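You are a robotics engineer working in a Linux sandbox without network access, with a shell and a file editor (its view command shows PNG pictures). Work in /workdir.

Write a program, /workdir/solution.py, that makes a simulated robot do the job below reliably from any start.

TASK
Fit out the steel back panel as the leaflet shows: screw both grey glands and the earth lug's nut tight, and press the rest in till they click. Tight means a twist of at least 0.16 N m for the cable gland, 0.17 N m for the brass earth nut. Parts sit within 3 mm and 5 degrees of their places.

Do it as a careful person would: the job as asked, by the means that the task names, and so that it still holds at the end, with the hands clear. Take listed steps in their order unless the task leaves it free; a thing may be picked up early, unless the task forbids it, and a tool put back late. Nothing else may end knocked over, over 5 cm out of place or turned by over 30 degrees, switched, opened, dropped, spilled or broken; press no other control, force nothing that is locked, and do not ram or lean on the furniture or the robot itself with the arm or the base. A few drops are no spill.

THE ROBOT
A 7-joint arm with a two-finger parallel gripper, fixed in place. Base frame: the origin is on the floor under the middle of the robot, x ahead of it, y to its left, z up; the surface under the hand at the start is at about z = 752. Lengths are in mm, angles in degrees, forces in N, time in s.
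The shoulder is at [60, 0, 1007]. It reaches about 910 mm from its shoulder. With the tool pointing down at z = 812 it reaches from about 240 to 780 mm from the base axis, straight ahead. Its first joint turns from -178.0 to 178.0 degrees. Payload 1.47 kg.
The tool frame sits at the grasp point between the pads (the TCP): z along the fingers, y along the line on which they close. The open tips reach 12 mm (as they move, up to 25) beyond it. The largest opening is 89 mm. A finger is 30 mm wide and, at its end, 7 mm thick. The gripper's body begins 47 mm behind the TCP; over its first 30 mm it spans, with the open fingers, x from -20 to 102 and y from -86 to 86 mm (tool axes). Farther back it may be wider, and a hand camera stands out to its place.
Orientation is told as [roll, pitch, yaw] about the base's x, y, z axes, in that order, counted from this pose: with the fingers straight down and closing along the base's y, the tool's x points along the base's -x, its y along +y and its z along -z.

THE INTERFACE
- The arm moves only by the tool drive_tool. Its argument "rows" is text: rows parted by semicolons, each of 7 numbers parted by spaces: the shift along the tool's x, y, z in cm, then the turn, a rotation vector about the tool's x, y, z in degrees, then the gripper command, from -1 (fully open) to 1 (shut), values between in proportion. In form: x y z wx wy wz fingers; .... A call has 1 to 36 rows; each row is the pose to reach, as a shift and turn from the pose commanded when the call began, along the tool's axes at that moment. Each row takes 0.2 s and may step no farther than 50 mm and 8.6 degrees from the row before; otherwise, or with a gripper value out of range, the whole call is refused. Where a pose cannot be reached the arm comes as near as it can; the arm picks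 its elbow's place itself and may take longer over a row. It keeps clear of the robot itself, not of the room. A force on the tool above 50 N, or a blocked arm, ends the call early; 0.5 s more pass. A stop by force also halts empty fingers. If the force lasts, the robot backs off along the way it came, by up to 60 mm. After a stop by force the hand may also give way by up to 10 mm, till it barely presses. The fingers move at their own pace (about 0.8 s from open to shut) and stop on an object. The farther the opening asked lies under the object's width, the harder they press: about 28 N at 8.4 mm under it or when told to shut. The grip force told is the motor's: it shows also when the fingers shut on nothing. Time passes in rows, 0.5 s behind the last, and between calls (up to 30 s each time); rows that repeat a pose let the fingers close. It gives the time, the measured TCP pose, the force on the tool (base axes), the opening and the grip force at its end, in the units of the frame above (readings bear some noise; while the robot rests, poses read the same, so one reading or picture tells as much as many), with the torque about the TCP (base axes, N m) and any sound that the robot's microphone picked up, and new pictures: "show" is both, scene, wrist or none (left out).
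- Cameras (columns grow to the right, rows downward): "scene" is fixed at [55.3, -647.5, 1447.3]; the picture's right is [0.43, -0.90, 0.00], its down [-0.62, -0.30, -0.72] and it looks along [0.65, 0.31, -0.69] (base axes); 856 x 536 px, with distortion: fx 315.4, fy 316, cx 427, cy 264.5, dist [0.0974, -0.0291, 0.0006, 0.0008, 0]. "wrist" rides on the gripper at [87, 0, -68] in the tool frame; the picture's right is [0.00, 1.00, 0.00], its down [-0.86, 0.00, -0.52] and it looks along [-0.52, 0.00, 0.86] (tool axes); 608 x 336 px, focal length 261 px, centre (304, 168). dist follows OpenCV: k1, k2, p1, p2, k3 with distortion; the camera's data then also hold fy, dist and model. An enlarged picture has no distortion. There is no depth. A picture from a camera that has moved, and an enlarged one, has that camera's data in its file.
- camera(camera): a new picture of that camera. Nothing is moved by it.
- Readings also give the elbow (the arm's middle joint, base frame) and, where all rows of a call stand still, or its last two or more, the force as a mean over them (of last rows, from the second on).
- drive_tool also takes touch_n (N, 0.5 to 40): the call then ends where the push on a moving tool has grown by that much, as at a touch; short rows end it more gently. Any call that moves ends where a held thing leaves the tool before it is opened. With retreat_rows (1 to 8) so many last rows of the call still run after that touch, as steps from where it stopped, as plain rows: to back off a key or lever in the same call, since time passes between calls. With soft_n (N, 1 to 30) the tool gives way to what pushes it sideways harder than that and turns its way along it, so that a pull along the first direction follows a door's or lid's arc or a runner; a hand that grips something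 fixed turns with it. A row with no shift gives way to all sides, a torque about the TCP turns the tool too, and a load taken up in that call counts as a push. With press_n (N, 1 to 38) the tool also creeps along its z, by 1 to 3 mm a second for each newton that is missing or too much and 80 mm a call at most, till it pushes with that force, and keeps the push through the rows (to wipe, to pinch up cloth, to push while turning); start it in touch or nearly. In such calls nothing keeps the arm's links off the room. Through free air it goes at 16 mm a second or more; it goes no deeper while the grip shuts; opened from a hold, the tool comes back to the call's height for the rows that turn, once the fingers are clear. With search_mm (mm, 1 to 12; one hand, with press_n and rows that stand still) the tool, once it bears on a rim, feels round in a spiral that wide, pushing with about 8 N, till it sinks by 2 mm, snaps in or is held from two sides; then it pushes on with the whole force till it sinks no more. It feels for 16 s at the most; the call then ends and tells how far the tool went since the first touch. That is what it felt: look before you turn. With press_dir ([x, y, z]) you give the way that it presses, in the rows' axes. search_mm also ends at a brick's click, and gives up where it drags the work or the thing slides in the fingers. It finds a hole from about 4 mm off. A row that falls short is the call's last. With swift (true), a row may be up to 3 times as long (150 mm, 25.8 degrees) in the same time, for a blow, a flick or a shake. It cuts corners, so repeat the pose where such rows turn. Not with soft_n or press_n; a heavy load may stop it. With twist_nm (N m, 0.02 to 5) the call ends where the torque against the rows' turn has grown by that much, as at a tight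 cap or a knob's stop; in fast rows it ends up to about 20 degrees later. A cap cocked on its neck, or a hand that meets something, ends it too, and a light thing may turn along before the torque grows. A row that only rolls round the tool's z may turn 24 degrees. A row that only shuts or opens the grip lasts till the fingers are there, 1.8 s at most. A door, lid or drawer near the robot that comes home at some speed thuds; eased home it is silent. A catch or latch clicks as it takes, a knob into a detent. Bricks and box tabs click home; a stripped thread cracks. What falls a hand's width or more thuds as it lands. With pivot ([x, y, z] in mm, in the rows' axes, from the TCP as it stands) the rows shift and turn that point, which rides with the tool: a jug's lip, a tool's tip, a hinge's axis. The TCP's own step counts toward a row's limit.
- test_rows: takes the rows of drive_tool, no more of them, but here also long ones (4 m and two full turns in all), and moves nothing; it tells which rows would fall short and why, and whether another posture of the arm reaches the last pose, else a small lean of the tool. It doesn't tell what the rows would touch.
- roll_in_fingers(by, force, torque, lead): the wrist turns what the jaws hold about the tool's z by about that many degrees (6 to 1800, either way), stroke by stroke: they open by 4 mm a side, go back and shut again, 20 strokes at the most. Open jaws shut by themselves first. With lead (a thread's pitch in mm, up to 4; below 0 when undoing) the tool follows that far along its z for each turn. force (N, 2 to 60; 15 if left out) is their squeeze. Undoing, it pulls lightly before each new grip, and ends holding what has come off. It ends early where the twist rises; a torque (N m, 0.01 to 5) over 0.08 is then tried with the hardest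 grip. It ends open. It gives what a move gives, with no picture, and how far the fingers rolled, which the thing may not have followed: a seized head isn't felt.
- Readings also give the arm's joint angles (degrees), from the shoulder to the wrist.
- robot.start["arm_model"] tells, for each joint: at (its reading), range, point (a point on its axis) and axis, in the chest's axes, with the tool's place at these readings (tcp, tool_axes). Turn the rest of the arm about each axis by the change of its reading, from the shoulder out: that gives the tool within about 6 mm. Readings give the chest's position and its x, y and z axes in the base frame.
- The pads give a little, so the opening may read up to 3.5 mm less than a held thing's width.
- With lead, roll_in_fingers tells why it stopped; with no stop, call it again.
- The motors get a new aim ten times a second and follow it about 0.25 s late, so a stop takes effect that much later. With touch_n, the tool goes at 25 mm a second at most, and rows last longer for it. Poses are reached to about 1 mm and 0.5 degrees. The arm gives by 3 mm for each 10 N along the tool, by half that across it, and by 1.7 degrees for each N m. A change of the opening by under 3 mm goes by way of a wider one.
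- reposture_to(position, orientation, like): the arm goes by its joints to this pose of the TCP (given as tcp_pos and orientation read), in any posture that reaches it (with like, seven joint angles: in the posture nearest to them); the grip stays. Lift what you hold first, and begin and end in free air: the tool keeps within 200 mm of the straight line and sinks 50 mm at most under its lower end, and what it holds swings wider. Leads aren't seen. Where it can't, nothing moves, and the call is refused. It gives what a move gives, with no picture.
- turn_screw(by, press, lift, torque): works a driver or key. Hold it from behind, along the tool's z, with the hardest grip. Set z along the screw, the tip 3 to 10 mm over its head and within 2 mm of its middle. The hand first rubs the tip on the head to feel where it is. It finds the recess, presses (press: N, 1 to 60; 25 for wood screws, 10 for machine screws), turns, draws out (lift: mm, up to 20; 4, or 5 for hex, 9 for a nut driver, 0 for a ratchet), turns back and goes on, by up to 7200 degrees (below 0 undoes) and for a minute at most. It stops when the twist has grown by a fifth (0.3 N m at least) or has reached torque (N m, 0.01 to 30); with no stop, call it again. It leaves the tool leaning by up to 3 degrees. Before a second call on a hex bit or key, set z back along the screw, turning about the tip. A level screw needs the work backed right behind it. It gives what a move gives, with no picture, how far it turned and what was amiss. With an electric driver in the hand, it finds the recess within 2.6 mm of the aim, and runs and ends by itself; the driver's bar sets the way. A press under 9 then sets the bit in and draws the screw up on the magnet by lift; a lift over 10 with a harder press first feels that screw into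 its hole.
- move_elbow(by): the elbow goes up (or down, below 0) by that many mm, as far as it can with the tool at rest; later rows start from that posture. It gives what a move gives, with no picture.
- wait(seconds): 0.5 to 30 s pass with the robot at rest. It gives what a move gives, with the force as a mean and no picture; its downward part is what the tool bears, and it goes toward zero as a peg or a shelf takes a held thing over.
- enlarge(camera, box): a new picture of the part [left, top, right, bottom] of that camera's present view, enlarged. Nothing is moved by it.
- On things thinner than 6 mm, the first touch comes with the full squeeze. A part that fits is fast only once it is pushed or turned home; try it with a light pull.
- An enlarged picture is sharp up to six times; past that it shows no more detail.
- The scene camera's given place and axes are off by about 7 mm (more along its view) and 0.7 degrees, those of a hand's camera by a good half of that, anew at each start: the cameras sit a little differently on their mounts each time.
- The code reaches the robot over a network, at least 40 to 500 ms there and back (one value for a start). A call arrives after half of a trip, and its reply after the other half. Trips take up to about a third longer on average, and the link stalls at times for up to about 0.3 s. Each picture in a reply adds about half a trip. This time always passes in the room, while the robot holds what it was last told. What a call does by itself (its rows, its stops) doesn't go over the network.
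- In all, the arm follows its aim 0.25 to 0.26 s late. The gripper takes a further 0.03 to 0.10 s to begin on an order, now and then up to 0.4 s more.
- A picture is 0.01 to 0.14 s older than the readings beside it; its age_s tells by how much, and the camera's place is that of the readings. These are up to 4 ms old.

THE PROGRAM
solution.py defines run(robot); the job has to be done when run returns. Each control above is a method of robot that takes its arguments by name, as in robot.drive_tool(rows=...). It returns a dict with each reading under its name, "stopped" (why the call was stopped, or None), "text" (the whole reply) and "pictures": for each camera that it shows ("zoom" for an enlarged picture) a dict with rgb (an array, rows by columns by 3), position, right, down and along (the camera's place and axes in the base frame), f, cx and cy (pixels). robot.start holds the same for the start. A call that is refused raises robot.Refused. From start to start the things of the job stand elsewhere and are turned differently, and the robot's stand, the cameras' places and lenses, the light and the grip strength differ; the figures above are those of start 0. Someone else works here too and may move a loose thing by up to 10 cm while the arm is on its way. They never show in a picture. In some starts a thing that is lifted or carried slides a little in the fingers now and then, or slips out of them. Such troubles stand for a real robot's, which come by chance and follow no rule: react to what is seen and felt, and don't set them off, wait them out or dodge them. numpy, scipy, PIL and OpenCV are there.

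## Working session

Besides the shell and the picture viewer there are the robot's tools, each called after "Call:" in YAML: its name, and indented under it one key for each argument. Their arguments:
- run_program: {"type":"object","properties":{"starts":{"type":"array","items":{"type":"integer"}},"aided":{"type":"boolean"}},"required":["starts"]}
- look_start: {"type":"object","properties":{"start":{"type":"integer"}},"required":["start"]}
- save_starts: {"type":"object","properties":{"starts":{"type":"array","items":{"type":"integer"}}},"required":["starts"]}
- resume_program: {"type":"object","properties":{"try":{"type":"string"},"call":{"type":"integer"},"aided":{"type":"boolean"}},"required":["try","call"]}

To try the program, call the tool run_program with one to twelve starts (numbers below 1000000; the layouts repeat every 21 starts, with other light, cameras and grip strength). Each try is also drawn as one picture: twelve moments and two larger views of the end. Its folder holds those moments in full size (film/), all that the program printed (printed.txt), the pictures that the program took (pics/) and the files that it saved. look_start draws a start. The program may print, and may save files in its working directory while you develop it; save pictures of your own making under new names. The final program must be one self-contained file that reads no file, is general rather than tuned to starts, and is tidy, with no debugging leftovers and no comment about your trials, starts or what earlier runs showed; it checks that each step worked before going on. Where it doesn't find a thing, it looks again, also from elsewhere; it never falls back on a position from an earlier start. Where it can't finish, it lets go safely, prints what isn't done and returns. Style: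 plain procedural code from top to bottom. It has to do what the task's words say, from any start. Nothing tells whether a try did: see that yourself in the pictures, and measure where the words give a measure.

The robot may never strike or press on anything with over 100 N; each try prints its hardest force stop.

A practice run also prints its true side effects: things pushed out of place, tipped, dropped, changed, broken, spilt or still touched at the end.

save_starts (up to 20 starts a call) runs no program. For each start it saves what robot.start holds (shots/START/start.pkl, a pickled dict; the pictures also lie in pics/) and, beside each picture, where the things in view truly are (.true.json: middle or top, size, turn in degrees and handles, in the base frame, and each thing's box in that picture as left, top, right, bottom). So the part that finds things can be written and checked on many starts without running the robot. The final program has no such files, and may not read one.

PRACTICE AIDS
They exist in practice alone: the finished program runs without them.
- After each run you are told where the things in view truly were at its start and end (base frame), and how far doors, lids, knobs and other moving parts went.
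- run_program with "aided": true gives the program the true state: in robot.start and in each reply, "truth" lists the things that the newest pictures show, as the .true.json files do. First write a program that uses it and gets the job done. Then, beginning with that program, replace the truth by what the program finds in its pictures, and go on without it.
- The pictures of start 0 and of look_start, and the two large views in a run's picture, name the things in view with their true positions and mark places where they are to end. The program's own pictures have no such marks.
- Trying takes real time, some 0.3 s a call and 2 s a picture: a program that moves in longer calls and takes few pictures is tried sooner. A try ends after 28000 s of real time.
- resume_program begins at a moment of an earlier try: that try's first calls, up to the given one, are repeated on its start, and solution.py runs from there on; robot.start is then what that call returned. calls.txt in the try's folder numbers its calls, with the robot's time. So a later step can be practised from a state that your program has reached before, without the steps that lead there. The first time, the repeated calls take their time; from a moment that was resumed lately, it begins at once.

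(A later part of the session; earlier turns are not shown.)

```bash
cd /workdir && cat > lg.sh <<'EOF'
# usage: sh lg.sh RUN from to
awk -v a=${2:-0} -v b=${3:-99999} '$1>=a && $1<=b' runs/$1/log.txt | grep -v -E "^[0-9]+ (at grasp \[-?0\.[0-9]? +-?0\.[0-9]? +-?0\.[0-9]? ?\] None|gripped|TRAVEL STOP|last look 0.[4-9]|seated\? [a-z ]+ 0.[2-9])" | awk '{k=$2; if((k=="REFUSED"||k=="NO") && last==k) next; last=k; print}' | sed -e "s/the tool went since the first touch: /went/" -e "s/'stopped in row 5: it sank and bears again.*/sank/" -e "s/stopped: the twist at the wrist rose to the torque asked for/TORQUE/" -e "s/truth [a-z ]* e/e/" -e 's/  */ /g' | cut -c1-${4:-150}
EOF
sh lg.sh 019_start4 0 2300
```

```text
42 origin [525.06 49.04 739.61] mount [-1.57 -2.44 -0.58 -0.27 0.05 0.18] yaw 179.94
87 SURVEY black:1.47/56@-278,228 blue:1.14/33@-332,82 blue:1.11/31@-452,48 blue:1.09/30@-226,-184 black:1.09/24@-360,86 white:1.08/24@436,64 black:1.0
106 inspect white 1.08 -> gland 0.62 [434.9 63.9 13.6] t93 3 e[ 0.5 -0.9 0.2] t93
106 --- grasp gland direct False lean 60 tool 41 x 6 open 36 rest 0
132 at grasp [-0.1 1. 0.4] None
142 hold 0.56 [-1. 0.5 0.4] -3.1 e[-0.1 -0.3 0.8] t3
146 put [ 470. -132. 0.] [-0.8 -0.2 2.2] [-0.1, 0.2, 0.5] True
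163 inspect white 0.62 -> gland 0.61 [ 471.5 -133.2 18.6] t1 3 e[ 0.4 -1.4 0.2] t0
163 --- grasp gland direct True lean 0 tool 0 x -0 open 42 rest 0
182 at grasp [ 0.3 -0.2 0.8] None
189 hold 0.57 [-0.2 0.4 -0.2] 0.2 e[ 0.1 -1.1 0.2] t0
195 lowered [-0.4 -1.2 7.8] 7.8 [-0.2, -0.1, 0.2]
213 press 9 3 [3.4, -9.6, 6.6] ['went[-0.6, 0.1, -0.4]']
216 searched [0.2 0.8 4.3]
279 roll [111.1 -62.4 65.2] ['fingers rolled: 1060.0', 'strokes: 7']
299 roll [111. -61.6 65.6] ['fingers rolled: 11.0', 'strokes: 2', 'TORQUE']
311 roll [110.9 -61.9 65.8] ['fingers rolled: 1.0', 'strokes: 2', 'TORQUE']
313 DONE gland
324 inspect white 0.89 -> clip 0.75 [ 375.5 -150.5 8.2] t90 3 e[ 0.2 -0.3 -0.2] t90
342 inspect white 0.88 -> clip 0.80 [ 238.1 -143.7 11.1] t1 3 e[ 0.2 -0.9 -0.3] t0
358 inspect white 0.85 -> clip 0.81 [434.6 -50.3 11.2] t0 3 e[ 0.3 -0.6 -0.2] t0
375 inspect white 0.84 -> gland 0.76 [ 42.5 147.1 18.4] t0 3 e[ 0.2 -0.6 0.1] t0
375 --- grasp gland direct True lean 0 tool 0 x 0 open 42 rest 0
395 at grasp [ 0.5 -0.4 0.2] None
404 hold 0.57 [ 0.6 0.5 -0.4] 0.6 e[ 0.4 0.1 -0.5] t0
411 lowered [-0.2 -0.6 6.9] 7.8 [-0.8, 0.3, 0.7]
418 press 9 3 [-0.5, -0.5, 0.6] ['went[0.1, 0.1, -1.7]', sank
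418 searched [-0.4 0.8 4.2]
481 roll [ 47.2 -61.9 65.5] ['fingers rolled: 1050.0', 'strokes: 7']
502 roll [ 47.2 -61.6 65.8] ['fingers rolled: 11.0', 'strokes: 2', 'TORQUE']
514 roll [ 47.1 -61. 66. ] ['fingers rolled: 1.0', 'strokes: 2', 'TORQUE']
516 DONE gland
530 inspect blue 1.14 -> grommet 0.34 [-331.9 82.1 16.1] t0 3 e[ 0.5 -1.2 0.7] t0
535 inspect: no views black [-360. 86. 15.]
535 inspect: no views black [-306. 88. 15.]
535 --- grasp grommet direct True lean 0 tool 0 x -2 open 41 rest 0
550 at grasp [ 0.2 -0. 0.1] None
560 hold 0.55 [-0.9 0.1 -0.1] 0.5 e[-0.6 -0.9 -0.9] t4
569 press 12 3 [-0.8, -0.4, 2.0] ['went[-1.2, 0.4, -6.2]', sank
569 depth [-0.4 0.5 -1.3]
571 press 20 0 [-8.1, -0.1, 19.3] ['heard: snap']
574 depth [-0.3 0.7 -0.6]
576 press 27 0 [-10.2, -2.3, 27.0] ['heard: snap']
579 depth [-0.5 0.5 -1.1]
591 press 25 0 [-10.7, -1.0, 25.4] []
596 press 36 0 [-15.8, -1.8, 36.0] []
601 NOT DONE grommet
614 inspect blue 0.34 -> grommet 0.65 [-15. -62. 36.4] t0 3 e[ 0.1 -0.9 0. ] t0
614 --- grasp grommet direct True lean 0 tool 0 x 0 open 41 rest 0
633 at grasp [ 0.5 -0.1 0.3] None
639 hold 0.54 [-0.7 0.8 0.6] -0.7 e[-0.5 -0.8 -0. ] t0
647 press 12 3 [-0.4, 0.1, 1.8] ['went[-0.2, 0.5, -0.8]', 'heard: snap', sank
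650 DONE grommet
666 inspect blue 1.11 -> grommet 0.69 [-453.4 49. 13.2] t0 3 e[ 0.5 -0.6 0.8] t0
666 --- grasp grommet direct True lean 0 tool 0 x 0 open 41 rest 0
683 at grasp [ 0.4 -0.6 -0.4] None
691 hold 0.61 [-1.2 0.5 0.1] -0.4 e[-0.3 -1. -0.8] t1
699 press 12 3 [-0.7, 0.0, 0.3] ['went[-0.7, 0.0, -4.9]', 'heard: snap', sank
702 DONE grommet
714 inspect blue 1.09 -> grommet 0.78 [-226.8 -184.4 13.3] t0 3 e[-0.1 -1. 0.9] t0
714 --- grasp grommet direct True lean 0 tool 0 x 0 open 41 rest 0
732 at grasp [ 0.3 -0.1 0.7] None
739 hold 0.52 [-1.3 0.3 -0.2] 0.1 e[-0.5 -2. -0.9] t4
751 press 12 3 [1.7, 0.2, -0.3] ['went[-1.6, 0.2, -5.6]', 'heard: snap', sank
754 DONE grommet
754 --- grasp clip direct True lean 0 tool 0 x 0 open 27 rest 0
772 at grasp [-0.4 -1.3 0. ] None
780 hold 0.55 [-0.3 0.2 -0.1] 0.4 e[-0.4 -0.8 -0.5] t1
787 press 12 3 [-0.2, -0.2, 0.9] ['went[-0.5, 0.0, -0.8]', 'heard: snap', sank
791 DONE clip
791 --- grasp clip direct True lean 0 tool 0 x 0 open 27 rest 0
811 --- grasp clip direct False lean 60 tool 30 x -3 open 35 rest 0
826 at grasp [-1.1 0.2 0.2] None
830 PUT HERE True
864 inspect white 0.80 -> clip -0.06 [ 232.5 -129.6 22.5] t54 5 no truth
917 SURVEY black:1.47/56@-264,222 black:1.34/44@-334,84 black:0.97/24@-34,-172 green:0.92/23@352,184 black:0.92/24@-158,-182 black:0.92/24@-438,4 bras
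935 inspect white 0.89 -> clip 0.64 [ 377.2 -150.5 8.1] t90 3 e[ 0.2 -1. -0.3] t90
935 --- grasp clip direct False lean 60 tool 30 x -3 open 35 rest 0
958 at grasp [ 0.4 0.2 -0.3] None
969 hold 0.57 [-1.1 -0.2 -0. ] -0.7 e[-0.6 -0. -0.6] t0
974 put [ 460. -142. 0.] [0.7 0.2 1. ] [0.0, 0.3, 0.7] True
990 inspect white 0.64 -> clip 0.80 [ 460.5 -140.1 11.2] t0 3 e[ 0.5 -1.3 -0.2] t0
990 --- grasp clip direct True lean 0 tool 0 x 0 open 27 rest 0
1008 at grasp [-0.4 1.2 1. ] None
1016 hold 0.54 [-0.6 0. -0.2] 0.5 e[-0.3 -0.5 -0.4] t0
1022 press 12 3 [0.1, 0.4, -0.8] ['went[-0.7, -0.5, -4.7]', 'heard: snap', sank
1026 DONE clip
1037 inspect white 0.85 -> clip 0.80 [ 160.7 -184.4 11.5] t1 3 e[ 0.5 -0.5 0.1] t0
1037 --- grasp clip direct True lean 0 tool 0 x 0 open 27 rest 0
1063 hold 0.49 [-0.6 0.1 -3.4] -0.5 e[0.2 0.4 1.4] t2
1068 hold 0.52 [1.8 0.3 0.6] 3.7 e[ 1. -1. 0.8] t2
1073 put [ 460. -132. 0.] [ 0.4 -0. 1.4] [0.2, 0.2, 0.2] True
1089 inspect white 0.80 -> clip 0.82 [ 458.5 -132.9 11.1] t1 3 e[ 0.7 -0.4 -0.3] t0
1089 --- grasp clip direct True lean 0 tool 0 x 0 open 27 rest 0
1106 at grasp [ 0.3 -0.2 0.6] None
1114 hold 0.50 [-1.6 0. -0.4] -3.5 e[ 0.1 -0.6 0.1] t1
1121 press 12 3 [-0.7, 0.8, 0.9] ['went[-0.4, 0.8, -0.8]', 'heard: snap', sank
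1124 DONE clip
1139 inspect black 1.47 -> grille 0.73 [-272.9 225.3 8.7] t0 3 e[-0.3 -0.3 0.4] t0
1139 --- grasp grille direct False lean 15 tool 15 x -7 open 65 rest 0
1177 hold 0.42 [1. 0.1 3.4] 5.3 e[ 0.8 -1.6 -3.2] t0
1183 put [ 490. -142. 0.] [ 0.8 -0. 0.1] [0.4, 0.6, 1.3] True
1199 inspect black 0.73 -> grille 0.62 [ 489.7 -141.7 8.6] t0 3 e[-0.2 -0.5 0.2] t0
1199 --- grasp grille direct True lean 0 tool 0 x 0 open 65 rest 0
1229 hold 0.57 [-1.7 0.1 0.4] -0.5 e[ 0.1 -0.8 -0.7] t0
1236 press 12 3 [-0.2, 0.2, 0.9] ['went[0.0, -0.2, -0.7]', 'heard: snap', sank
1240 DONE grille
1252 inspect green 0.92 -> green lamp 0.65 [352.7 183.4 15. ] t1 3 e[ 0.1 -0.8 0.6] t0
1252 --- grasp green lamp direct True lean 0 tool 0 x -4 open 34 rest 0
1276 at grasp [ 0.5 -1.1 0. ] None
1285 hold 0.54 [ 0.7 0.4 -0.1] 0.1 e[ 0.5 -0.5 0. ] t0
1293 press 12 3 [-0.9, 1.3, 0.5] ['went[-1.0, 0.1, -8.2]', 'heard: snap', sank
1296 DONE green lamp
1298 inspect: no views red [ 6. -170. 15.]
1342 SURVEY black:1.34/44@-324,84 black:0.96/24@-34,-172 black:0.92/24@-158,-182 black:0.91/24@-438,4 brass:0.90/23@274,166 black:0.86/23@-446,-156 re
1342 inspect: no views red [ 6. -170. 15.]
1374 inspect red 0.29 -> red lamp -0.04 [ 62. -53.1 41.5] t79 5 e[ 8.9 -14.9 1.1] t0
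1411 inspect red 0.28 -> red lamp -0.08 [411.8 58.7 13.5] t95 5 no truth
1437 inspect red 0.26 -> red lamp 0.02 [-23.9 -60.8 41.4] t96 5 e[1.2 8. 5. ] t0
1465 inspect red 0.26 -> red lamp 0.07 [ 42.4 -62.4 43.4] t25 5 e[-0.4 4.7 3. ] t0
1491 inspect red 0.25 -> red lamp -0.04 [25.7 -1.1 44.5] t15 5 e[-1. -6.7 10.1] t0
1515 inspect red 0.22 -> red lamp -0.04 [78.6 -2.7 43.7] t39 5 e[-2.7 -4.6 9.3] t0
1545 inspect red 0.22 -> red lamp 0.03 [116.9 -64. 44.2] t26 5 e[-2.1 -5.8 3.8] t0
1573 inspect red 0.22 -> red lamp 0.00 [-73.5 -59.7 41.1] t96 5 e[2.4 7.6 4.7] t0
1608 inspect red 0.21 -> red lamp -0.07 [-206.2 205. 12.2] t73 5 no truth
1634 inspect red 0.21 -> red lamp -0.01 [-186.1 225.7 14.4] t35 5 no truth
1684 SURVEY black:1.34/44@-336,84 black:0.96/24@-34,-172 black:0.92/24@-158,-182 black:0.91/24@-438,4 brass:0.90/23@274,166 black:0.85/22@-446,-156 bl
1684 inspect: no views red [ 6. -170. 15.]
1714 inspect red 0.29 -> red lamp -0.03 [ 60.5 -66.1 43.2] t49 5 e[ -4.1 -13.4 2.8] t0
1747 inspect red 0.28 -> red lamp -0.08 [418.9 62. 13.3] t52 5 no truth
1775 inspect red 0.26 -> red lamp 0.04 [ 42.5 -61.3 43.9] t22 5 e[0.7 4.6 3.5] t0
1801 inspect red 0.26 -> red lamp 0.03 [-55.9 -60.8 41.5] t95 5 e[ 1.3 -10. 5.1] t0
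1828 inspect red 0.25 -> red lamp -0.03 [48.3 0.3 41. ] t93 5 e[ 0.4 25.8 6.6] t0
1852 inspect red 0.22 -> red lamp -0.03 [103.5 -0.8 41.3] t80 5 e[-0.9 25.5 6.9] t0
1875 inspect red 0.22 -> red lamp 0.06 [117.4 -61.7 43.3] t24 5 e[ 0.3 -6.3 2.9] t0
1911 inspect red 0.21 -> red lamp -0.07 [-205.5 205.2 11.7] t73 5 no truth
1935 inspect red 0.21 -> red lamp 0.02 [-106.1 -60.5 41.3] t95 5 e[ 1.7 -9.8 4.9] t0
1965 inspect red 0.21 -> red lamp -0.01 [-194.5 218.8 12.5] t67 5 no truth
2010 SURVEY black:1.34/44@-332,84 black:0.97/24@-34,-172 black:0.93/24@-158,-182 black:0.92/24@-438,4 brass:0.90/23@276,166 black:0.86/23@-446,-156 re
2010 inspect: no views red [ 6. -170. 15.]
2043 inspect red 0.29 -> red lamp -0.08 [414.6 75.6 16.9] t58 5 no truth
2071 inspect red 0.28 -> red lamp 0.05 [ 53.9 -61.5 43.8] t27 5 e[ 0.6 -6.8 3.4] t0
2095 inspect red 0.26 -> red lamp 0.01 [-22.9 -65.6 41.4] t97 5 e[-3.5 7. 5. ] t0
2121 inspect red 0.26 -> red lamp 0.06 [ 42.1 -61.6 43.8] t26 5 e[0.4 5. 3.4] t0
2144 inspect red 0.25 -> red lamp -0.03 [48.1 -0.2 40.9] t94 5 e[-0.2 25.9 6.5] t0
2169 inspect red 0.23 -> red lamp -0.03 [102.3 -0.8 40.7] t90 5 e[-0.9 26.7 6.3] t0
2198 inspect red 0.22 -> red lamp 0.06 [117.3 -61.9 43.3] t24 5 e[ 0.1 -6.2 2.9] t0
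2227 inspect red 0.22 -> red lamp -0.00 [-194.9 231.5 13.2] t79 5 no truth
2259 inspect red 0.22 -> red lamp 0.01 [-106.5 -64.6 41. ] t95 5 e[-2.5 -9.4 4.6] t0
2299 inspect red 0.21 -> red lamp -0.08 [-206.3 205. 12.8] t71 5 no truth
```

```bash
cd /workdir && ls runs/019_start4 | head -20; ls runs/019_start4 | wc -l; awk '$0 ~ /^/' runs/019_start4/calls.txt | head -5; grep -n -E " 5[67][0-9]\.[0-9]" runs/019_start4/calls.txt | cut -c1-330 | head -30; tail -1 runs/019_start4/log.txt
```

```text
calls.txt
film
film.png
hold_001.pkl
hold_002.pkl
hold_004.pkl
hold_009.pkl
hold_011.pkl
hold_013.pkl
hold_015.pkl
hold_017.pkl
hold_024.pkl
hold_025.pkl
hold_027.pkl
hold_028.pkl
hold_029.pkl
hold_031.pkl
hold_032.pkl
hold_034.pkl
log.txt
798
1 4.1 s reposture_to
2 4.2 s enlarge
3 6.1 s reposture_to
4 7.0 s drive_tool
5 7.2 s enlarge
234:234 560.5 s drive_tool
235:235 560.6 s enlarge
236:236 562.4 s drive_tool
237:237 563.4 s drive_tool
238:238 564.5 s drive_tool
239:239 565.5 s drive_tool
240:240 569.3 s drive_tool
241:241 570.9 s drive_tool
242:242 572.0 s drive_tool
243:243 573.0 s drive_tool
244:244 574.1 s drive_tool
245:245 575.7 s drive_tool
246:246 576.7 s drive_tool
247:247 577.8 s drive_tool
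248:248 578.8 s drive_tool
6387 heard ['snap', 'pop', 'snap', 'pop', 'snap', 'pop', 'snap', 'snap', 'snap', 'snap', 'snap', 'snap', 'snap', 'snap'] cpu 1853
```

```bash
cd /workdir && grep SURVEY runs/019_start4/log.txt | head -3; for k in 3 4 9 12 14 16 18 19; do tail -1 runs/019_start$k/log.txt; done; sh lg.sh 019_start9
```

```text
87 SURVEY black:1.47/56@-278,228 blue:1.14/33@-332,82 blue:1.11/31@-452,48 blue:1.09/30@-226,-184 black:1.09/24@-360,86 white:1.08/24@436,64 black:1.01/20@-306,88 black:0.97/24@-34,-172 black:0.93/24@-158,-182 black:0.92/24@-438,4 green:0.91/24@354,184 brass:0.90/23@276,166 white:0.89/20@376,-152 white:0.88/20@238,-144 black:0.86/23@-446,-156 white:0.85/20@434,-50 white:0.84/25@42,146 black:0.58/20@6,-172 red:0.57/20@6,-170 green:0.32/20@370,358 black:0.23/20@260,36 black:0.22/20@318,36 black:0.21/20@-260,30 sleeve:0.50/40@285,95
917 SURVEY black:1.47/56@-264,222 black:1.34/44@-334,84 black:0.97/24@-34,-172 green:0.92/23@352,184 black:0.92/24@-158,-182 black:0.92/24@-438,4 brass:0.90/23@274,166 white:0.89/20@378,-152 black:0.85/23@-446,-156 white:0.85/20@160,-186 red:0.62/22@6,-170 black:0.55/20@6,-172 green:0.35/20@370,360 white:0.23/20@-344,82 black:0.22/20@-260,30 black:0.22/20@260,36 black:0.22/20@318,36 black:0.20/20@-248,350 sleeve:0.50/40@285,95 white:0.22/40@-90,-62 white:0.25/40@20,-62 white:0.26/40@-40,-60 white:0.29/40@78,-60 white:0.22/40@136,-56 white:0.27/40@406,66
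1342 SURVEY black:1.34/44@-324,84 black:0.96/24@-34,-172 black:0.92/24@-158,-182 black:0.91/24@-438,4 brass:0.90/23@274,166 black:0.86/23@-446,-156 red:0.30/23@6,-170 black:0.56/20@6,-170 green:0.36/20@370,360 white:0.23/20@-344,82 black:0.22/20@260,36 black:0.22/20@318,36 black:0.21/20@-260,30 sleeve:0.50/40@285,95 red:0.22/40@-90,-62 red:0.26/40@22,-62 red:0.26/40@-40,-60 red:0.29/40@78,-60 red:0.22/40@136,-56 red:0.25/40@46,2 red:0.22/40@98,2 red:0.28/40@406,68 red:0.21/40@-222,190 red:0.21/40@-210,218
2561 heard ['snap', 'snap', 'snap', 'pop', 'snap', 'snap', 'snap', 'snap', 'snap', 'snap', 'snap', 'snap', 'snap', 'snap'] cpu 237
6387 heard ['snap', 'pop', 'snap', 'pop', 'snap', 'pop', 'snap', 'snap', 'snap', 'snap', 'snap', 'snap', 'snap', 'snap'] cpu 1853
2300 heard ['snap', 'snap', 'snap', 'pop', 'snap', 'snap', 'snap', 'snap', 'snap', 'snap', 'snap', 'snap', 'snap', 'snap'] cpu 293
2369 heard ['snap', 'pop', 'snap', 'pop', 'snap', 'snap', 'snap', 'pop', 'snap', 'snap', 'snap', 'snap', 'snap', 'snap', 'snap', 'snap', 'pop', 'snap', 'snap', 'snap'] cpu 204
1801 heard ['snap', 'snap', 'snap', 'pop', 'snap', 'pop', 'snap', 'pop', 'snap', 'snap', 'snap', 'snap'] cpu 636
1932 heard ['snap', 'snap', 'snap', 'snap', 'snap', 'snap', 'snap', 'snap', 'snap', 'snap', 'snap', 'snap', 'snap'] cpu 151
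2353 heard ['snap', 'snap', 'pop', 'snap', 'pop', 'snap', 'snap', 'snap', 'snap', 'snap', 'snap', 'snap', 'snap', 'snap', 'snap', 'snap', 'snap'] cpu 167
1653 heard ['snap', 'snap', 'pop', 'snap', 'pop', 'snap', 'pop', 'snap', 'snap', 'snap', 'snap', 'snap', 'snap', 'snap', 'snap', 'snap', 'snap', 'snap', 'snap'] cpu 126
42 origin [574.68 199.92 739.7 ] mount [-5.31 -0.62 -2.24 0.06 0.02 -0.02] yaw 179.97
85 SURVEY black:1.47/57@-252,230 black:1.34/44@-332,84 blue:1.11/32@-442,-126 blue:1.11/30@-48,-138 blue:1.10/29@-368,-150 green:0.94/23@324,-194 blac
101 inspect white 0.91 -> clip 0.38 [ 251.6 -138.3 12.4] t37 3 e[-2.7 1.4 0.1] t39
121 inspect white 0.88 -> clip 0.72 [231.7 145. 11.1] t0 3 e[-0.4 0.2 -0.2] t0
138 inspect white 0.85 -> gland 0.67 [ 57.5 -167.6 18.6] t0 3 e[0. 0.5 0.3] t0
138 --- grasp gland direct True lean 0 tool 0 x 0 open 42 rest 0
157 at grasp [0.8 1.3 0. ] None
164 hold 0.59 [-0.8 -0.1 -0.5] 0.3 e[-1. 0.4 -0.1] t0
171 lowered [ 0.2 -0. 4.5] 7.8 [0.0, 0.6, -0.3]
234 roll [112.4 -62.1 65.7] ['fingers rolled: 1050.0', 'strokes: 7']
254 roll [112.3 -61.9 65.7] ['fingers rolled: 21.0', 'strokes: 2', 'TORQUE']
266 roll [112.3 -61.6 65.7] ['fingers rolled: 1.0', 'strokes: 2', 'TORQUE']
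268 DONE gland
278 inspect white 0.82 -> gland 0.73 [ 125.4 -173.7 18.5] t0 3 e[-0.1 -0.4 0.2] t0
278 --- grasp gland direct True lean 0 tool 0 x -0 open 42 rest 0
296 at grasp [ 0.3 -0.1 0.4] None
302 hold 0.58 [-0. -0.2 -0. ] 0.2 e[-0.8 0.1 -0.3] t1
309 lowered [1.2 0.3 7. ] 7.8 [-0.6, 0.5, -0.3]
316 press 9 3 [-0.6, -0.1, 1.3] ['went[-0.5, -0.1, -2.6]', sank
316 searched [0.5 0.3 3.8]
393 roll [ 47.3 -61.3 66.6] ['fingers rolled: 1047.0', 'strokes: 8', 'TORQUE']
405 roll [ 46.8 -61.7 66.6] ['fingers rolled: 1.0', 'strokes: 2', 'TORQUE']
407 DONE gland
420 inspect blue 1.11 -> grommet 0.77 [-442.5 -126.3 13.2] t0 3 e[-0.4 0.5 0.9] t0
420 --- grasp grommet direct False lean 15 tool 15 x 0 open 41 rest 0
448 hold 0.63 [-0.6 0.1 -0.4] -0.4 e[-1.3 0.2 -0. ] t2
453 put [470. -62. 0.] [ 0.1 -0.8 -0.1] [-0.1, 0.4, 0.9] True
468 inspect blue 0.77 -> grommet 0.76 [470.5 -61.7 13.3] t0 3 e[-0.3 0.4 1. ] t0
468 --- grasp grommet direct True lean 0 tool 0 x 0 open 41 rest 0
493 hold 0.58 [-0.3 -0.2 0.3] -1.1 e[-1.5 -0.2 -1.3] t0
500 press 12 3 [1.1, -0.4, 0.6] ['went[-1.2, -0.8, -6.0]', 'heard: snap', sank
504 DONE grommet
514 inspect blue 1.11 -> grommet 0.79 [ -48.4 -139.4 13.3] t0 3 e[-0.7 0.3 1. ] t0
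514 --- grasp grommet direct True lean 0 tool 0 x 0 open 41 rest 0
527 at grasp [-0.1 0.7 -1.3] stopped in row 4: the force on the tool changed by as much as was asked; the commanded pose now lies on the row's line, a
556 inspect blue 0.79 -> grommet -0.08 [ -33.6 -127.1 19.2] t24 5 no truth
600 SURVEY black:1.47/57@-252,230 black:1.34/44@-332,84 blue:1.11/30@-368,-150 blue:1.09/31@50,-144 green:0.93/23@324,-194 black:0.92/24@-150,-140 red
622 inspect blue 1.11 -> grommet 0.77 [-370. -151.1 13.4] t0 3 e[-0.3 -0. 1.1] t0
622 --- grasp grommet direct True lean 0 tool 0 x 2 open 41 rest 0
638 at grasp [-0.9 -0. 1.2] None
648 hold 0.58 [-1.7 0.3 -0.2] -1.6 e[-1.2 0.7 -0.6] t3
653 put [ 460. -142. 0.] [ 0.3 -0.4 0.2] [0.1, -0.7, 0.4] True
667 inspect blue 0.77 -> grommet 0.77 [ 460.4 -140.7 13.3] t0 3 e[-0.2 0.6 1. ] t0
667 --- grasp grommet direct True lean 0 tool 0 x 0 open 41 rest 0
684 at grasp [-0.6 -0.1 1.2] None
690 hold 0.60 [-1.4 0. 0. ] -1.8 e[-1.7 0.7 -1.4] t2
695 put [ 460. -142. 0.] [-1. 0.1 -0.1] [0.1, 0.4, 0.0] False
709 inspect blue 0.77 -> grommet 0.78 [ 461. -141.9 13.4] t0 3 e[-0.5 -0. 1.1] t0
709 --- grasp grommet direct True lean 0 tool 0 x 0 open 41 rest 0
736 hold 0.57 [-1.2 -0.6 0.4] -0.4 e[-1.1 -0.7 -1. ] t2
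747 press 12 3 [0.4, 0.4, 0.5] ['went[-0.5, -2.4, -6.9]', 'heard: snap', sank
750 DONE grommet
760 inspect blue 1.09 -> grommet 0.76 [ 49.7 -144.4 13.4] t0 3 e[-0.7 0.3 1.1] t0
760 --- grasp grommet direct True lean 0 tool 0 x 0 open 41 rest 0
785 hold 0.54 [-1.1 -0.2 0.3] -0.5 e[-0.9 -0.7 -1. ] t4
792 press 12 3 [0.7, -0.2, 0.9] ['went[0.2, -0.2, 0.1]', sank
792 depth [ 0.2 0.1 -0.5]
794 press 20 0 [-9.0, -6.4, 20.9] ['heard: snap']
796 depth [-0. -0.4 -1.1]
798 press 27 0 [-9.9, -7.0, 28.2] []
801 depth [-0.1 -0.5 -1.1]
813 press 25 0 [-10.9, -7.4, 26.3] ['heard: snap']
818 DONE grommet
831 inspect white 0.91 -> clip 0.63 [ 253. -136.3 12.1] t38 3 e[-0.7 -0. -0.2] t39
831 --- grasp clip direct False lean 30 tool 26 x 6 open 35 rest 0
864 hold 0.59 [-0.4 -0.1 -0.3] 0.4 e[ 0.3 -0.1 0.3] t1
869 put [ 460. -142. 0.] [-0.3 -0.9 0.2] [0.0, -0.5, 0.4] True
882 inspect white 0.63 -> clip 0.75 [ 460.6 -142.9 11.1] t1 3 e[-0.4 0.4 -0.2] t0
882 --- grasp clip direct True lean 0 tool 0 x 0 open 27 rest 0
906 hold 0.56 [-0.1 -0.5 0.4] 0.6 e[-1. -0.5 -0.8] t1
912 press 12 3 [0.9, 0.4, 0.6] ['went[0.3, -0.2, -0.8]', 'heard: snap', sank
916 DONE clip
930 inspect white 0.87 -> clip 0.77 [231.9 144.9 11.2] t0 3 e[-0.5 -0. -0.1] t0
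930 --- grasp clip direct False lean 0 tool 0 x -6 open 35 rest 0
958 hold 0.53 [-1.2 -0.1 -0.4] -4.4 e[ 0. -0.3 -0.3] t0
963 put [470. -52. 0.] [ 0.7 0.9 -0.3] [-0.8, 0.1, 0.9] True
976 inspect white 0.77 -> clip 0.71 [468.6 -52.4 11. ] t0 3 e[ 0.1 0.4 -0.3] t0
976 --- grasp clip direct True lean 0 tool 0 x 0 open 27 rest 0
995 at grasp [ 0.2 0.4 -0.5] None
1005 hold 0.56 [-0.2 -0.3 0.4] 0.1 e[-0. -0.5 -0.7] t0
1012 press 12 3 [0.6, 0.1, 0.2] ['went[0.1, 0.0, -0.8]', 'heard: snap', sank
1015 DONE clip
1025 inspect white 0.82 -> clip 0.54 [220.3 -90.9 11.3] t14 3 e[-0.4 0.7 -0. ] t16
1025 --- grasp clip direct False lean 15 tool 1 x 1 open 35 rest 0
1054 hold 0.54 [-0.2 -0.1 0.2] 2.3 e[-0.8 0.3 0.4] t4
1059 put [ 460. -132. 0.] [0.4 0.6 0.8] [0.3, 0.0, 1.0] True
1073 inspect white 0.54 -> clip 0.73 [ 459.7 -131.1 11. ] t1 3 e[-0.7 0.3 -0.3] t0
1073 --- grasp clip direct True lean 0 tool 0 x 0 open 27 rest 0
1099 hold 0.53 [-0.5 -0.5 0.7] -0.4 e[-0.2 -0.7 -1.2] t0
1106 press 12 3 [1.1, 1.2, 0.6] ['went[0.2, 0.5, -0.8]', 'heard: snap', sank
1109 DONE clip
1123 inspect black 1.47 -> grille 0.78 [-245.2 222.6 8.9] t0 3 e[-0.6 0. 0.6] t0
1148 inspect black 0.91 -> buffer 0.59 [-227.6 134.2 11. ] t42 3 e[-0.1 0.5 -0.3] t42
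1148 --- grasp grille direct False lean 45 tool 45 x 13 open 65 rest 0
1188 hold 0.55 [-0.4 0.4 1.4] 0.4 e[-0.1 0.2 -1.7] t0
1193 put [500. -72. 0.] [ 0.7 1.6 -0.4] [0.0, 0.9, -0.6] False
1211 inspect black 0.78 -> grille 0.70 [498. -71.2 8.7] t0 3 e[-0.7 -0.1 0.4] t0
1211 --- grasp grille direct True lean 0 tool 0 x 0 open 65 rest 0
1221 last look 0.31 [-0.3 -0. -0. ]
1229 at grasp [ 0. -0.2 0.2] None
1239 hold 0.59 [ 0.5 -0.4 0.4] 0.0 e[-0.5 0. -0.6] t1
1246 press 12 3 [0.1, 0.2, -0.5] ['went[0.2, -0.1, -0.7]', 'heard: snap', sank
1249 DONE grille
1261 inspect green 0.93 -> green lamp 0.58 [ 323.9 -193.2 15.1] t1 3 e[-0.6 0.1 0.8] t0
1261 --- grasp green lamp direct True lean 0 tool 0 x 0 open 34 rest 0
1286 hold 0.58 [ 0. 0.1 -0.5] 1.3 e[-0.8 -0.1 -0. ] t0
1293 press 12 3 [-0.1, 0.1, 0.0] ['went[-0.4, -0.1, -0.8]', 'heard: snap', sank
1296 DONE green lamp
1308 inspect red 0.92 -> red lamp 0.70 [ 388.7 -179.6 15. ] t1 3 e[-0.1 0.3 0.7] t0
1308 --- grasp red lamp direct True lean 0 tool 0 x 0 open 34 rest 0
1331 hold 0.56 [-0.6 -0.3 -0.9] 1.5 e[-1. -0.3 -0.6] t0
1338 press 12 3 [0.5, -0.3, 0.4] ['went[0.0, -0.3, -0.7]', 'heard: snap', sank
1342 DONE red lamp
1355 inspect sleeve 0.50 -> lug 0.67 [282.8 95.1 27.4] t1 3 e[-0.4 0. 0.1] t0
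1355 --- grasp lug direct True lean 0 tool 0 x 10 open 26 rest 0
1382 hold 0.62 [-0.4 -0.3 -0.1] -0.3 e[-0.8 0.1 -0.1] t0
1391 lug [0. 0. 0.] [-1.3 -0.6 15.8] [-0.1, -1.0, 0.4]
1400 lug [-0. 1.1 0. ] [-0.4 1.1 4.1] [0.1, 0.2, -0.4]
1402 press 4 0 [-3.5, -2.7, 6.1] []
1406 DONE lug
1418 inspect brass 0.86 -> nut 0.61 [198.1 133.8 10.8] t60 3 no truth
1418 --- grasp nut direct False lean 60 tool 0 x -10 open 35 rest 0
1434 at grasp [-0. -0.1 -2.5] stopped in row 4: the force on the tool changed by as much as was asked; the commanded pose now lies on the row's line, 
1446 inspect brass 0.61 -> nut 0.62 [198. 133.8 10.8] t61 3 no truth
1446 --- grasp nut direct False lean 60 tool 1 x -10 open 35 rest 0
1462 at grasp [-0.9 0.4 -2.4] stopped in row 6: the force on the tool changed by as much as was asked; the commanded pose now lies on the row's line, 
1473 inspect brass 0.62 -> nut 0.64 [198.2 133.6 10.8] t62 3 no truth
1473 --- grasp nut direct False lean 60 tool 2 x -6 open 35 rest 0
1488 at grasp [ 0.5 0.5 -2.7] stopped in row 5: the force on the tool changed by as much as was asked; the commanded pose now lies on the row's line, 
1500 inspect brass 0.64 -> nut 0.62 [197.9 133.8 10.7] t60 3 no truth
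1500 --- grasp nut direct False lean 60 tool 0 x -10 open 35 rest 0
1517 at grasp [ 0.9 -0.5 -1.8] None
1529 hold 0.46 [-0.8 0.3 1. ] -2.0 no truth
1535 put [470. -52. 0.] [ 0.7 0.4 -0.2] [-0.3, -0.7, 1.2] True
1552 inspect brass 0.62 -> nut 0.69 [468.5 -52.4 9.3] t1 3 no truth
1552 --- grasp nut direct True lean 0 tool 0 x 0 open 35 rest 0
1568 at grasp [ 0.3 0.8 -0.5] None
1575 hold 0.55 [-0.6 -0.4 0.5] 0.9 no truth
1582 lowered [ 0.3 0.6 13.5] 14.3 [-1.4, 0.0, -0.3]
1592 press 9 3 [0.4, -0.2, -1.0] ['went[-0.9, -0.7, -2.9]', sank
1592 searched [-0.8 -0.6 3.4]
1652 roll [-155. -0. 70.] ['fingers rolled: 1080.0', 'strokes: 7']
1721 roll [-1.552e+02 1.000e-01 6.780e+01] ['fingers rolled: 1080.0', 'strokes: 7']
1740 roll [-155. -0. 68.] ['fingers rolled: 1.0', 'strokes: 2', 'TORQUE']
1748 roll [-155.3 -0. 67.8] ['fingers rolled: 80.0', 'strokes: 2']
1750 DONE nut
1750 --- grasp buffer direct False lean 60 tool 21 x -12 open 37 rest 0
1776 hold 0.46 [0. 0.6 0.6] -6.7 e[-0.5 0.5 -1.5] t2
1780 put [470. -52. 0.] [-0.8 -0.2 5.7] [-0.7, 0.7, -0.3] True
1795 inspect black 0.59 -> buffer 0.63 [471. -53.4 10.6] t4 3 e[ 0.1 -0.1 0.3] t0
1795 --- grasp buffer direct True lean 0 tool 0 x 0 open 37 rest 0
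1812 at grasp [ 0.6 0.5 -0.2] None
1819 hold 0.54 [-0.8 -0.1 0. ] 0.8 e[-1.9 0.1 -1.2] t3
1826 press 12 3 [-0.1, -0.8, 0.2] ['went[-0.1, -0.6, -1.0]', 'heard: snap', sank
1829 DONE buffer
1857 inspect black 1.34 -> buffer 0.24 [-326. 84.2 13.8] t3 5 e[-0. -0.1 0.5] t0
1857 --- grasp buffer direct False lean 30 tool 30 x -7 open 37 rest 0
1874 last look 0.14 [-0.4 -0.4 -0. ]
1894 hold 0.52 [-0.7 0.1 0.1] 1.5 e[-0.6 0. -0.6] t0
1899 put [470. -52. 0.] [-0.1 -0.4 0.1] [-0.3, 0.5, 0.2] True
1913 inspect black 0.24 -> buffer 0.64 [470.1 -52.4 10.7] t3 3 e[-1. -0.1 0.4] t0
1913 --- grasp buffer direct True lean 0 tool 0 x 0 open 37 rest 0
1936 hold 0.52 [-1.8 -0.2 -0.2] -0.0 e[-1.3 -0.2 -1.5] t2
1947 press 12 3 [0.7, 0.0, 0.3] ['went[-2.2, -0.1, -8.1]', 'heard: snap', sank
1951 DONE buffer
1960 inspect black 0.92 -> buffer 0.63 [-150. -140.1 10.6] t3 3 e[-0.4 -0. 0.4] t0
1960 --- grasp buffer direct True lean 0 tool 0 x 0 open 37 rest 0
1978 at grasp [-0.4 1. 0.4] None
1987 hold 0.53 [-1.1 0.1 -0.3] 0.9 e[-1.7 0.4 -0.9] t3
1994 press 12 3 [0.0, 0.8, 0.9] ['went[-0.5, -0.1, -6.5]', 'heard: snap', sank
1997 DONE buffer
2011 inspect black 0.90 -> buffer 0.73 [-64.7 160.3 10.7] t179 3 e[ 0. 0.5 -0.6] t180
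2011 --- grasp buffer None
2035 inspect black 0.23 -> buffer 0.01 [321. 35.3 21. ] t13 5 no truth
2055 inspect black 0.22 -> buffer -0.01 [257.7 35. 20.5] t18 5 no truth
2070 inspect black 0.21 -> buffer 0.69 [-64.5 160.3 10.8] t180 3 e[ 0. 0.4 -0.5] t180
2070 --- grasp buffer None
2086 inspect black 0.21 -> buffer 0.62 [-64.6 160.3 10.6] t180 3 e[-0. 0.4 -0.7] t180
2086 --- grasp buffer None
2101 inspect black 0.21 -> buffer 0.68 [-64.5 160.3 10.6] t180 3 e[ 0.1 0.4 -0.7] t180
2101 --- grasp buffer None
2118 inspect black 0.21 -> buffer 0.70 [-64.6 160.3 10.6] t179 3 e[ 0. 0.4 -0.7] t180
2118 --- grasp buffer None
2134 inspect black 0.21 -> buffer 0.69 [-64.6 160.3 10.7] t179 3 e[ 0. 0.5 -0.6] t180
2134 --- grasp buffer None
2150 inspect black 0.21 -> buffer 0.69 [-64.5 160.3 10.7] t180 3 e[ 0.1 0.4 -0.6] t180
2150 --- grasp buffer None
2165 inspect black 0.21 -> buffer 0.68 [-64.5 160.4 10.8] t179 3 e[ 0.1 0.4 -0.5] t180
2165 --- grasp buffer None
2181 inspect black 0.21 -> buffer 0.70 [-64.5 160.4 10.7] t179 3 e[ 0.2 0.4 -0.6] t180
2181 --- grasp buffer None
2196 inspect black 0.21 -> buffer 0.69 [-64.5 160.3 10.7] t180 3 e[ 0. 0.3 -0.6] t180
2196 --- grasp buffer None
2213 inspect black 0.21 -> buffer 0.71 [-64.7 160.4 10.7] t180 3 e[ 0.1 0.6 -0.6] t180
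2213 --- grasp buffer None
2227 inspect black 0.21 -> buffer 0.67 [-64.6 160.4 10.7] t179 3 e[ 0.1 0.5 -0.6] t180
2227 --- grasp buffer None
2245 inspect black 0.21 -> buffer 0.70 [-64.7 160.4 10.4] t180 3 e[ 0.1 0.6 -0.9] t180
2245 --- grasp buffer None
2260 inspect black 0.21 -> buffer 0.67 [-64.5 160.3 10.8] t180 3 e[ 0. 0.3 -0.5] t180
2260 --- grasp buffer None
2278 inspect black 0.21 -> buffer 0.68 [-64.5 160.4 10.6] t179 3 e[ 0.1 0.3 -0.7] t180
2278 --- grasp buffer None
2295 inspect black 0.21 -> buffer 0.68 [-64.5 160.3 10.6] t179 3 e[ 0.1 0.3 -0.7] t180
2295 --- grasp buffer None
2300 heard ['snap', 'snap', 'snap', 'pop', 'snap', 'snap', 'snap', 'snap', 'snap', 'snap', 'snap', 'snap', 'snap', 'snap'] cpu 293
```

```bash
cd /workdir && awk '$1>=514 && $1<=556' runs/019_start9/log.txt | cut -c1-200; sh lg.sh 019_start14 | grep -v -E "at grasp .* None|^[0-9]+ (hold|roll)" | awk '{k=$2" "$3" "$4; if($2=="---" && $5=="None" && n++>3) next; print}' | head -90
```

```text
514 inspect blue 1.11 -> grommet 0.79 [ -48.4 -139.4   13.3] t0 3 truth stepped grommet e[-0.7  0.3  1. ] t0
514 --- grasp grommet direct True lean 0 tool 0 x 0 open 41 rest 0
520 last look 0.74 [ 0.3  0.  -0. ]
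527 at grasp [-0.1  0.7 -1.3] stopped in row 4: the force on the tool changed by as much as was asked; the commanded pose now lies on the row's line, as far along as the tool got
529 gripped 0.0 15.5 [0.4, -0.9, 0.3]
556 inspect blue 0.79 -> grommet -0.08 [ -33.6 -127.1   19.2] t24 5 no truth
42 origin [424.59 301.06 739.5 ] mount [ 0.7 2.21 0.85 -0.09 0.29 -0.62] yaw 180.01
82 SURVEY black:1.49/59@-496,-74 black:1.34/44@-328,84 blue:1.11/30@-210,164 blue:1.10/31@-144,154 white:1.08/28@-22,158 blue:1.05/29@-260,-30 white:0
100 inspect white 1.08 -> gland 0.53 [-22.2 158. 13.5] t93 3 e[-0.4 0.3 -0. ] t93
100 --- grasp gland direct False lean 90 tool 0 x -5 open 40 rest 92
143 put [485. 89. 16.] [ 0.5 0. -1.9] [-0.8, 0.4, 1.2] False
156 inspect white 0.53 -> gland 0.56 [469.1 97.7 13.2] t93 3 e[-0.6 1. -0.2] t93
156 --- grasp gland direct False lean 60 tool 30 x 4 open 40 rest 0
183 REFUSED it found no way there; nothing moved [ 3. 24. 0. 128. -72. 65. 148.]
183 PUT HERE False
212 inspect white 0.56 -> gland 0.53 [453.9 50.5 13.4] t93 3 e[ 0.1 1.1 -0.1] t93
212 --- grasp gland direct False lean 45 tool 45 x 5 open 40 rest 0
247 put [500. -2. 0.] [0.2 0.2 1.5] [-0.8, -0.1, 0.4] True
262 inspect white 0.53 -> gland 0.66 [499.7 -1.4 18.6] t0 3 e[-0.8 1.4 0.1] t0
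262 --- grasp gland direct True lean 0 tool 0 x -0 open 42 rest 0
294 lowered [ 0.3 -1.5 4.5] 7.8 [0.9, 0.2, 0.3]
378 DONE gland
388 inspect white 0.94 -> gland 0.64 [ 72.1 136.5 18.5] t1 3 e[-0.9 1. -0. ] t0
388 --- grasp gland direct True lean 0 tool 0 x -0 open 42 rest 0
421 lowered [ 0.3 -0.5 5.9] 7.8 [1.1, -2.1, 0.1]
520 DONE gland
535 inspect blue 1.11 -> grommet 0.65 [-209.1 164.8 13.6] t0 3 e[-0.7 0.2 1.1] t0
535 --- grasp grommet direct False lean 15 tool 15 x 0 open 41 rest 0
567 put [470. 98. 0.] [-0.1 1. -0.3] [0.7, 0.4, 0.3] True
582 inspect blue 0.65 -> grommet 0.74 [468. 99.1 13.2] t0 3 e[-0.3 1. 0.7] t0
582 --- grasp grommet direct True lean 0 tool 0 x 0 open 41 rest 0
623 press 12 3 [1.0, 1.5, 0.7] ['went[-0.5, -2.8, -6.9]', 'heard: snap', sank
626 DONE grommet
641 inspect blue 1.10 -> grommet 0.68 [-143.4 154.7 13.3] t0 3 e[-0.7 1.4 0.8] t0
641 --- grasp grommet direct True lean 0 tool 0 x 0 open 41 rest 0
671 press 12 3 [-0.3, 0.1, 0.7] ['went[0.4, 0.0, -0.5]', 'heard: snap', sank
675 DONE grommet
688 inspect blue 1.05 -> grommet 0.70 [-259.2 -29.9 22.1] t0 3 e[-0.3 1.3 0.6] t0
688 --- grasp grommet direct True lean 0 tool 0 x 0 open 41 rest 0
716 press 12 3 [0.0, 0.0, 0.9] ['went[-0.1, -0.8, -4.9]', sank
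716 depth [ 0.5 -1.2 -1.2]
717 press 20 0 [-6.7, -8.5, 20.1] ['heard: snap']
720 depth [ 0.6 -1.4 -1.2]
722 press 27 0 [-6.3, -9.2, 27.7] ['heard: snap']
725 depth [ 0.4 -1.5 -1.3]
737 press 25 0 [-7.6, -11.0, 25.0] []
741 press 36 0 [-9.5, -13.9, 37.3] []
746 NOT DONE grommet
759 inspect blue 0.70 -> grommet 0.61 [-114.9 -62.1 36.4] t0 3 e[-0.5 0.9 -0.1] t0
759 --- grasp grommet direct True lean 0 tool 0 x 0 open 41 rest 0
789 press 12 3 [1.5, 1.0, 0.3] ['went[0.1, 0.0, -0.8]', 'heard: snap', sank
793 DONE grommet
807 inspect white 0.92 -> clip 0.76 [ 378.1 -161.2 11.1] t0 3 e[-0.6 1. -0.4] t0
807 --- grasp clip direct False lean 30 tool 30 x 2 open 27 rest 0
820 last look 0.21 [ 0. -0.2 0. ]
832 inspect white 0.76 -> clip 0.74 [ 378.2 -161.5 11.1] t0 3 e[-0.8 0.8 -0.4] t0
832 --- grasp clip direct False lean 30 tool 30 x 2 open 27 rest 0
839 last look 0.22 [ 0.8 0.1 -0. ]
860 put [490. -12. 0.] [ 0.2 -0.6 -0.1] [0.0, 0.0, 0.9] True
876 inspect white 0.74 -> clip 0.64 [489.9 -11.7 11.2] t1 3 e[-0.1 1.1 -0.3] t0
876 --- grasp clip direct True lean 0 tool 0 x 0 open 27 rest 0
908 press 12 3 [0.7, -0.9, 0.8] ['went[-0.1, -0.4, -0.8]', 'heard: snap', sank
911 DONE clip
924 inspect white 0.87 -> clip 0.80 [ 83. -185.5 11.2] t0 3 e[-0.9 1. -0.3] t0
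924 --- grasp clip direct False lean 15 tool 15 x 1 open 35 rest 0
958 put [470. 18. 0.] [ 0.3 0.4 -0.1] [0.1, 0.7, 0.6] True
972 inspect white 0.80 -> clip 0.77 [468.2 17.2 11. ] t1 3 e[-0.2 0.8 -0.5] t0
972 --- grasp clip direct True lean 0 tool 0 x 0 open 27 rest 0
1003 press 12 3 [-0.7, 0.4, 0.6] ['went[0.0, -0.3, -0.8]', 'heard: snap', sank
1006 DONE clip
1018 inspect white 0.84 -> clip 0.76 [418.2 -50.1 11.1] t0 3 e[-0.5 0.8 -0.4] t0
1018 --- grasp clip direct True lean 0 tool 0 x 0 open 27 rest 0
1054 press 12 3 [-1.0, 0.0, 1.5] ['went[-0.1, -0.2, -0.8]', 'heard: snap', sank
1057 DONE clip
1072 inspect black 1.49 -> grille 0.67 [-495. -73.4 8.9] t1 3 e[-0.9 1. 0.5] t0
1117 inspect white 0.71 -> gland -0.04 [-504.7 -129.1 19.3] t67 5 no truth
1156 inspect white 0.55 -> clip -0.05 [-513.7 -128.3 14. ] t98 5 no truth
1156 --- grasp grille None
1223 SURVEY black:1.49/58@-492,-68 black:1.34/44@-332,84 red:0.93/23@158,164 black:0.93/23@-316,176 green:0.92/25@294,196 brass:0.91/23@218,80 black:0
1245 inspect black 1.49 -> grille 0.70 [-495.2 -73.5 8.7] t0 3 e[-1. 1.2 0.2] t0
1245 --- grasp grille None
1287 inspect black 0.21 -> grille 0.76 [-495.1 -73.4 8.7] t1 3 e[-0.9 1.2 0.2] t0
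1287 --- grasp grille None
1326 inspect black 0.21 -> grille 0.72 [-495. -73.5 8.8] t0 3 e[-0.9 1. 0.3] t0
1326 --- grasp grille None
1368 inspect black 0.21 -> grille 0.69 [-495. -73.5 8.8] t0 3 e[-1. 1.1 0.3] t0
1407 inspect black 0.21 -> grille 0.75 [-495.1 -73.4 8.7] t1 3 e[-0.9 1.1 0.2] t0
1443 inspect black 0.21 -> grille 0.75 [-495. -73.5 8.9] t1 3 e[-1. 1. 0.4] t0
1478 inspect black 0.21 -> grille 0.69 [-494.9 -73.4 8.8] t0 3 e[-0.9 0.9 0.3] t0
1516 inspect black 0.21 -> grille 0.70 [-494.8 -73.4 8.9] t0 3 e[-0.9 0.9 0.4] t0
1550 inspect black 0.21 -> grille 0.73 [-494.9 -73.5 8.8] t0 3 e[-1. 0.9 0.3] t0
1587 inspect black 0.21 -> grille 0.75 [-495. -73.4 8.7] t0 3 e[-0.8 1. 0.2] t0
1621 inspect black 0.21 -> grille 0.72 [-494.8 -73.4 8.7] t0 3 e[-0.8 0.9 0.2] t0
1659 inspect black 0.21 -> grille 0.70 [-495. -73.6 8.8] t0 3 e[-1. 1. 0.3] t0
1697 inspect black 0.21 -> grille 0.73 [-495. -73.5 8.7] t1 3 e[-1. 1.1 0.2] t0
1734 inspect black 0.21 -> grille 0.74 [-495. -73.5 8.7] t0 3 e[-1. 1.1 0.2] t0
```

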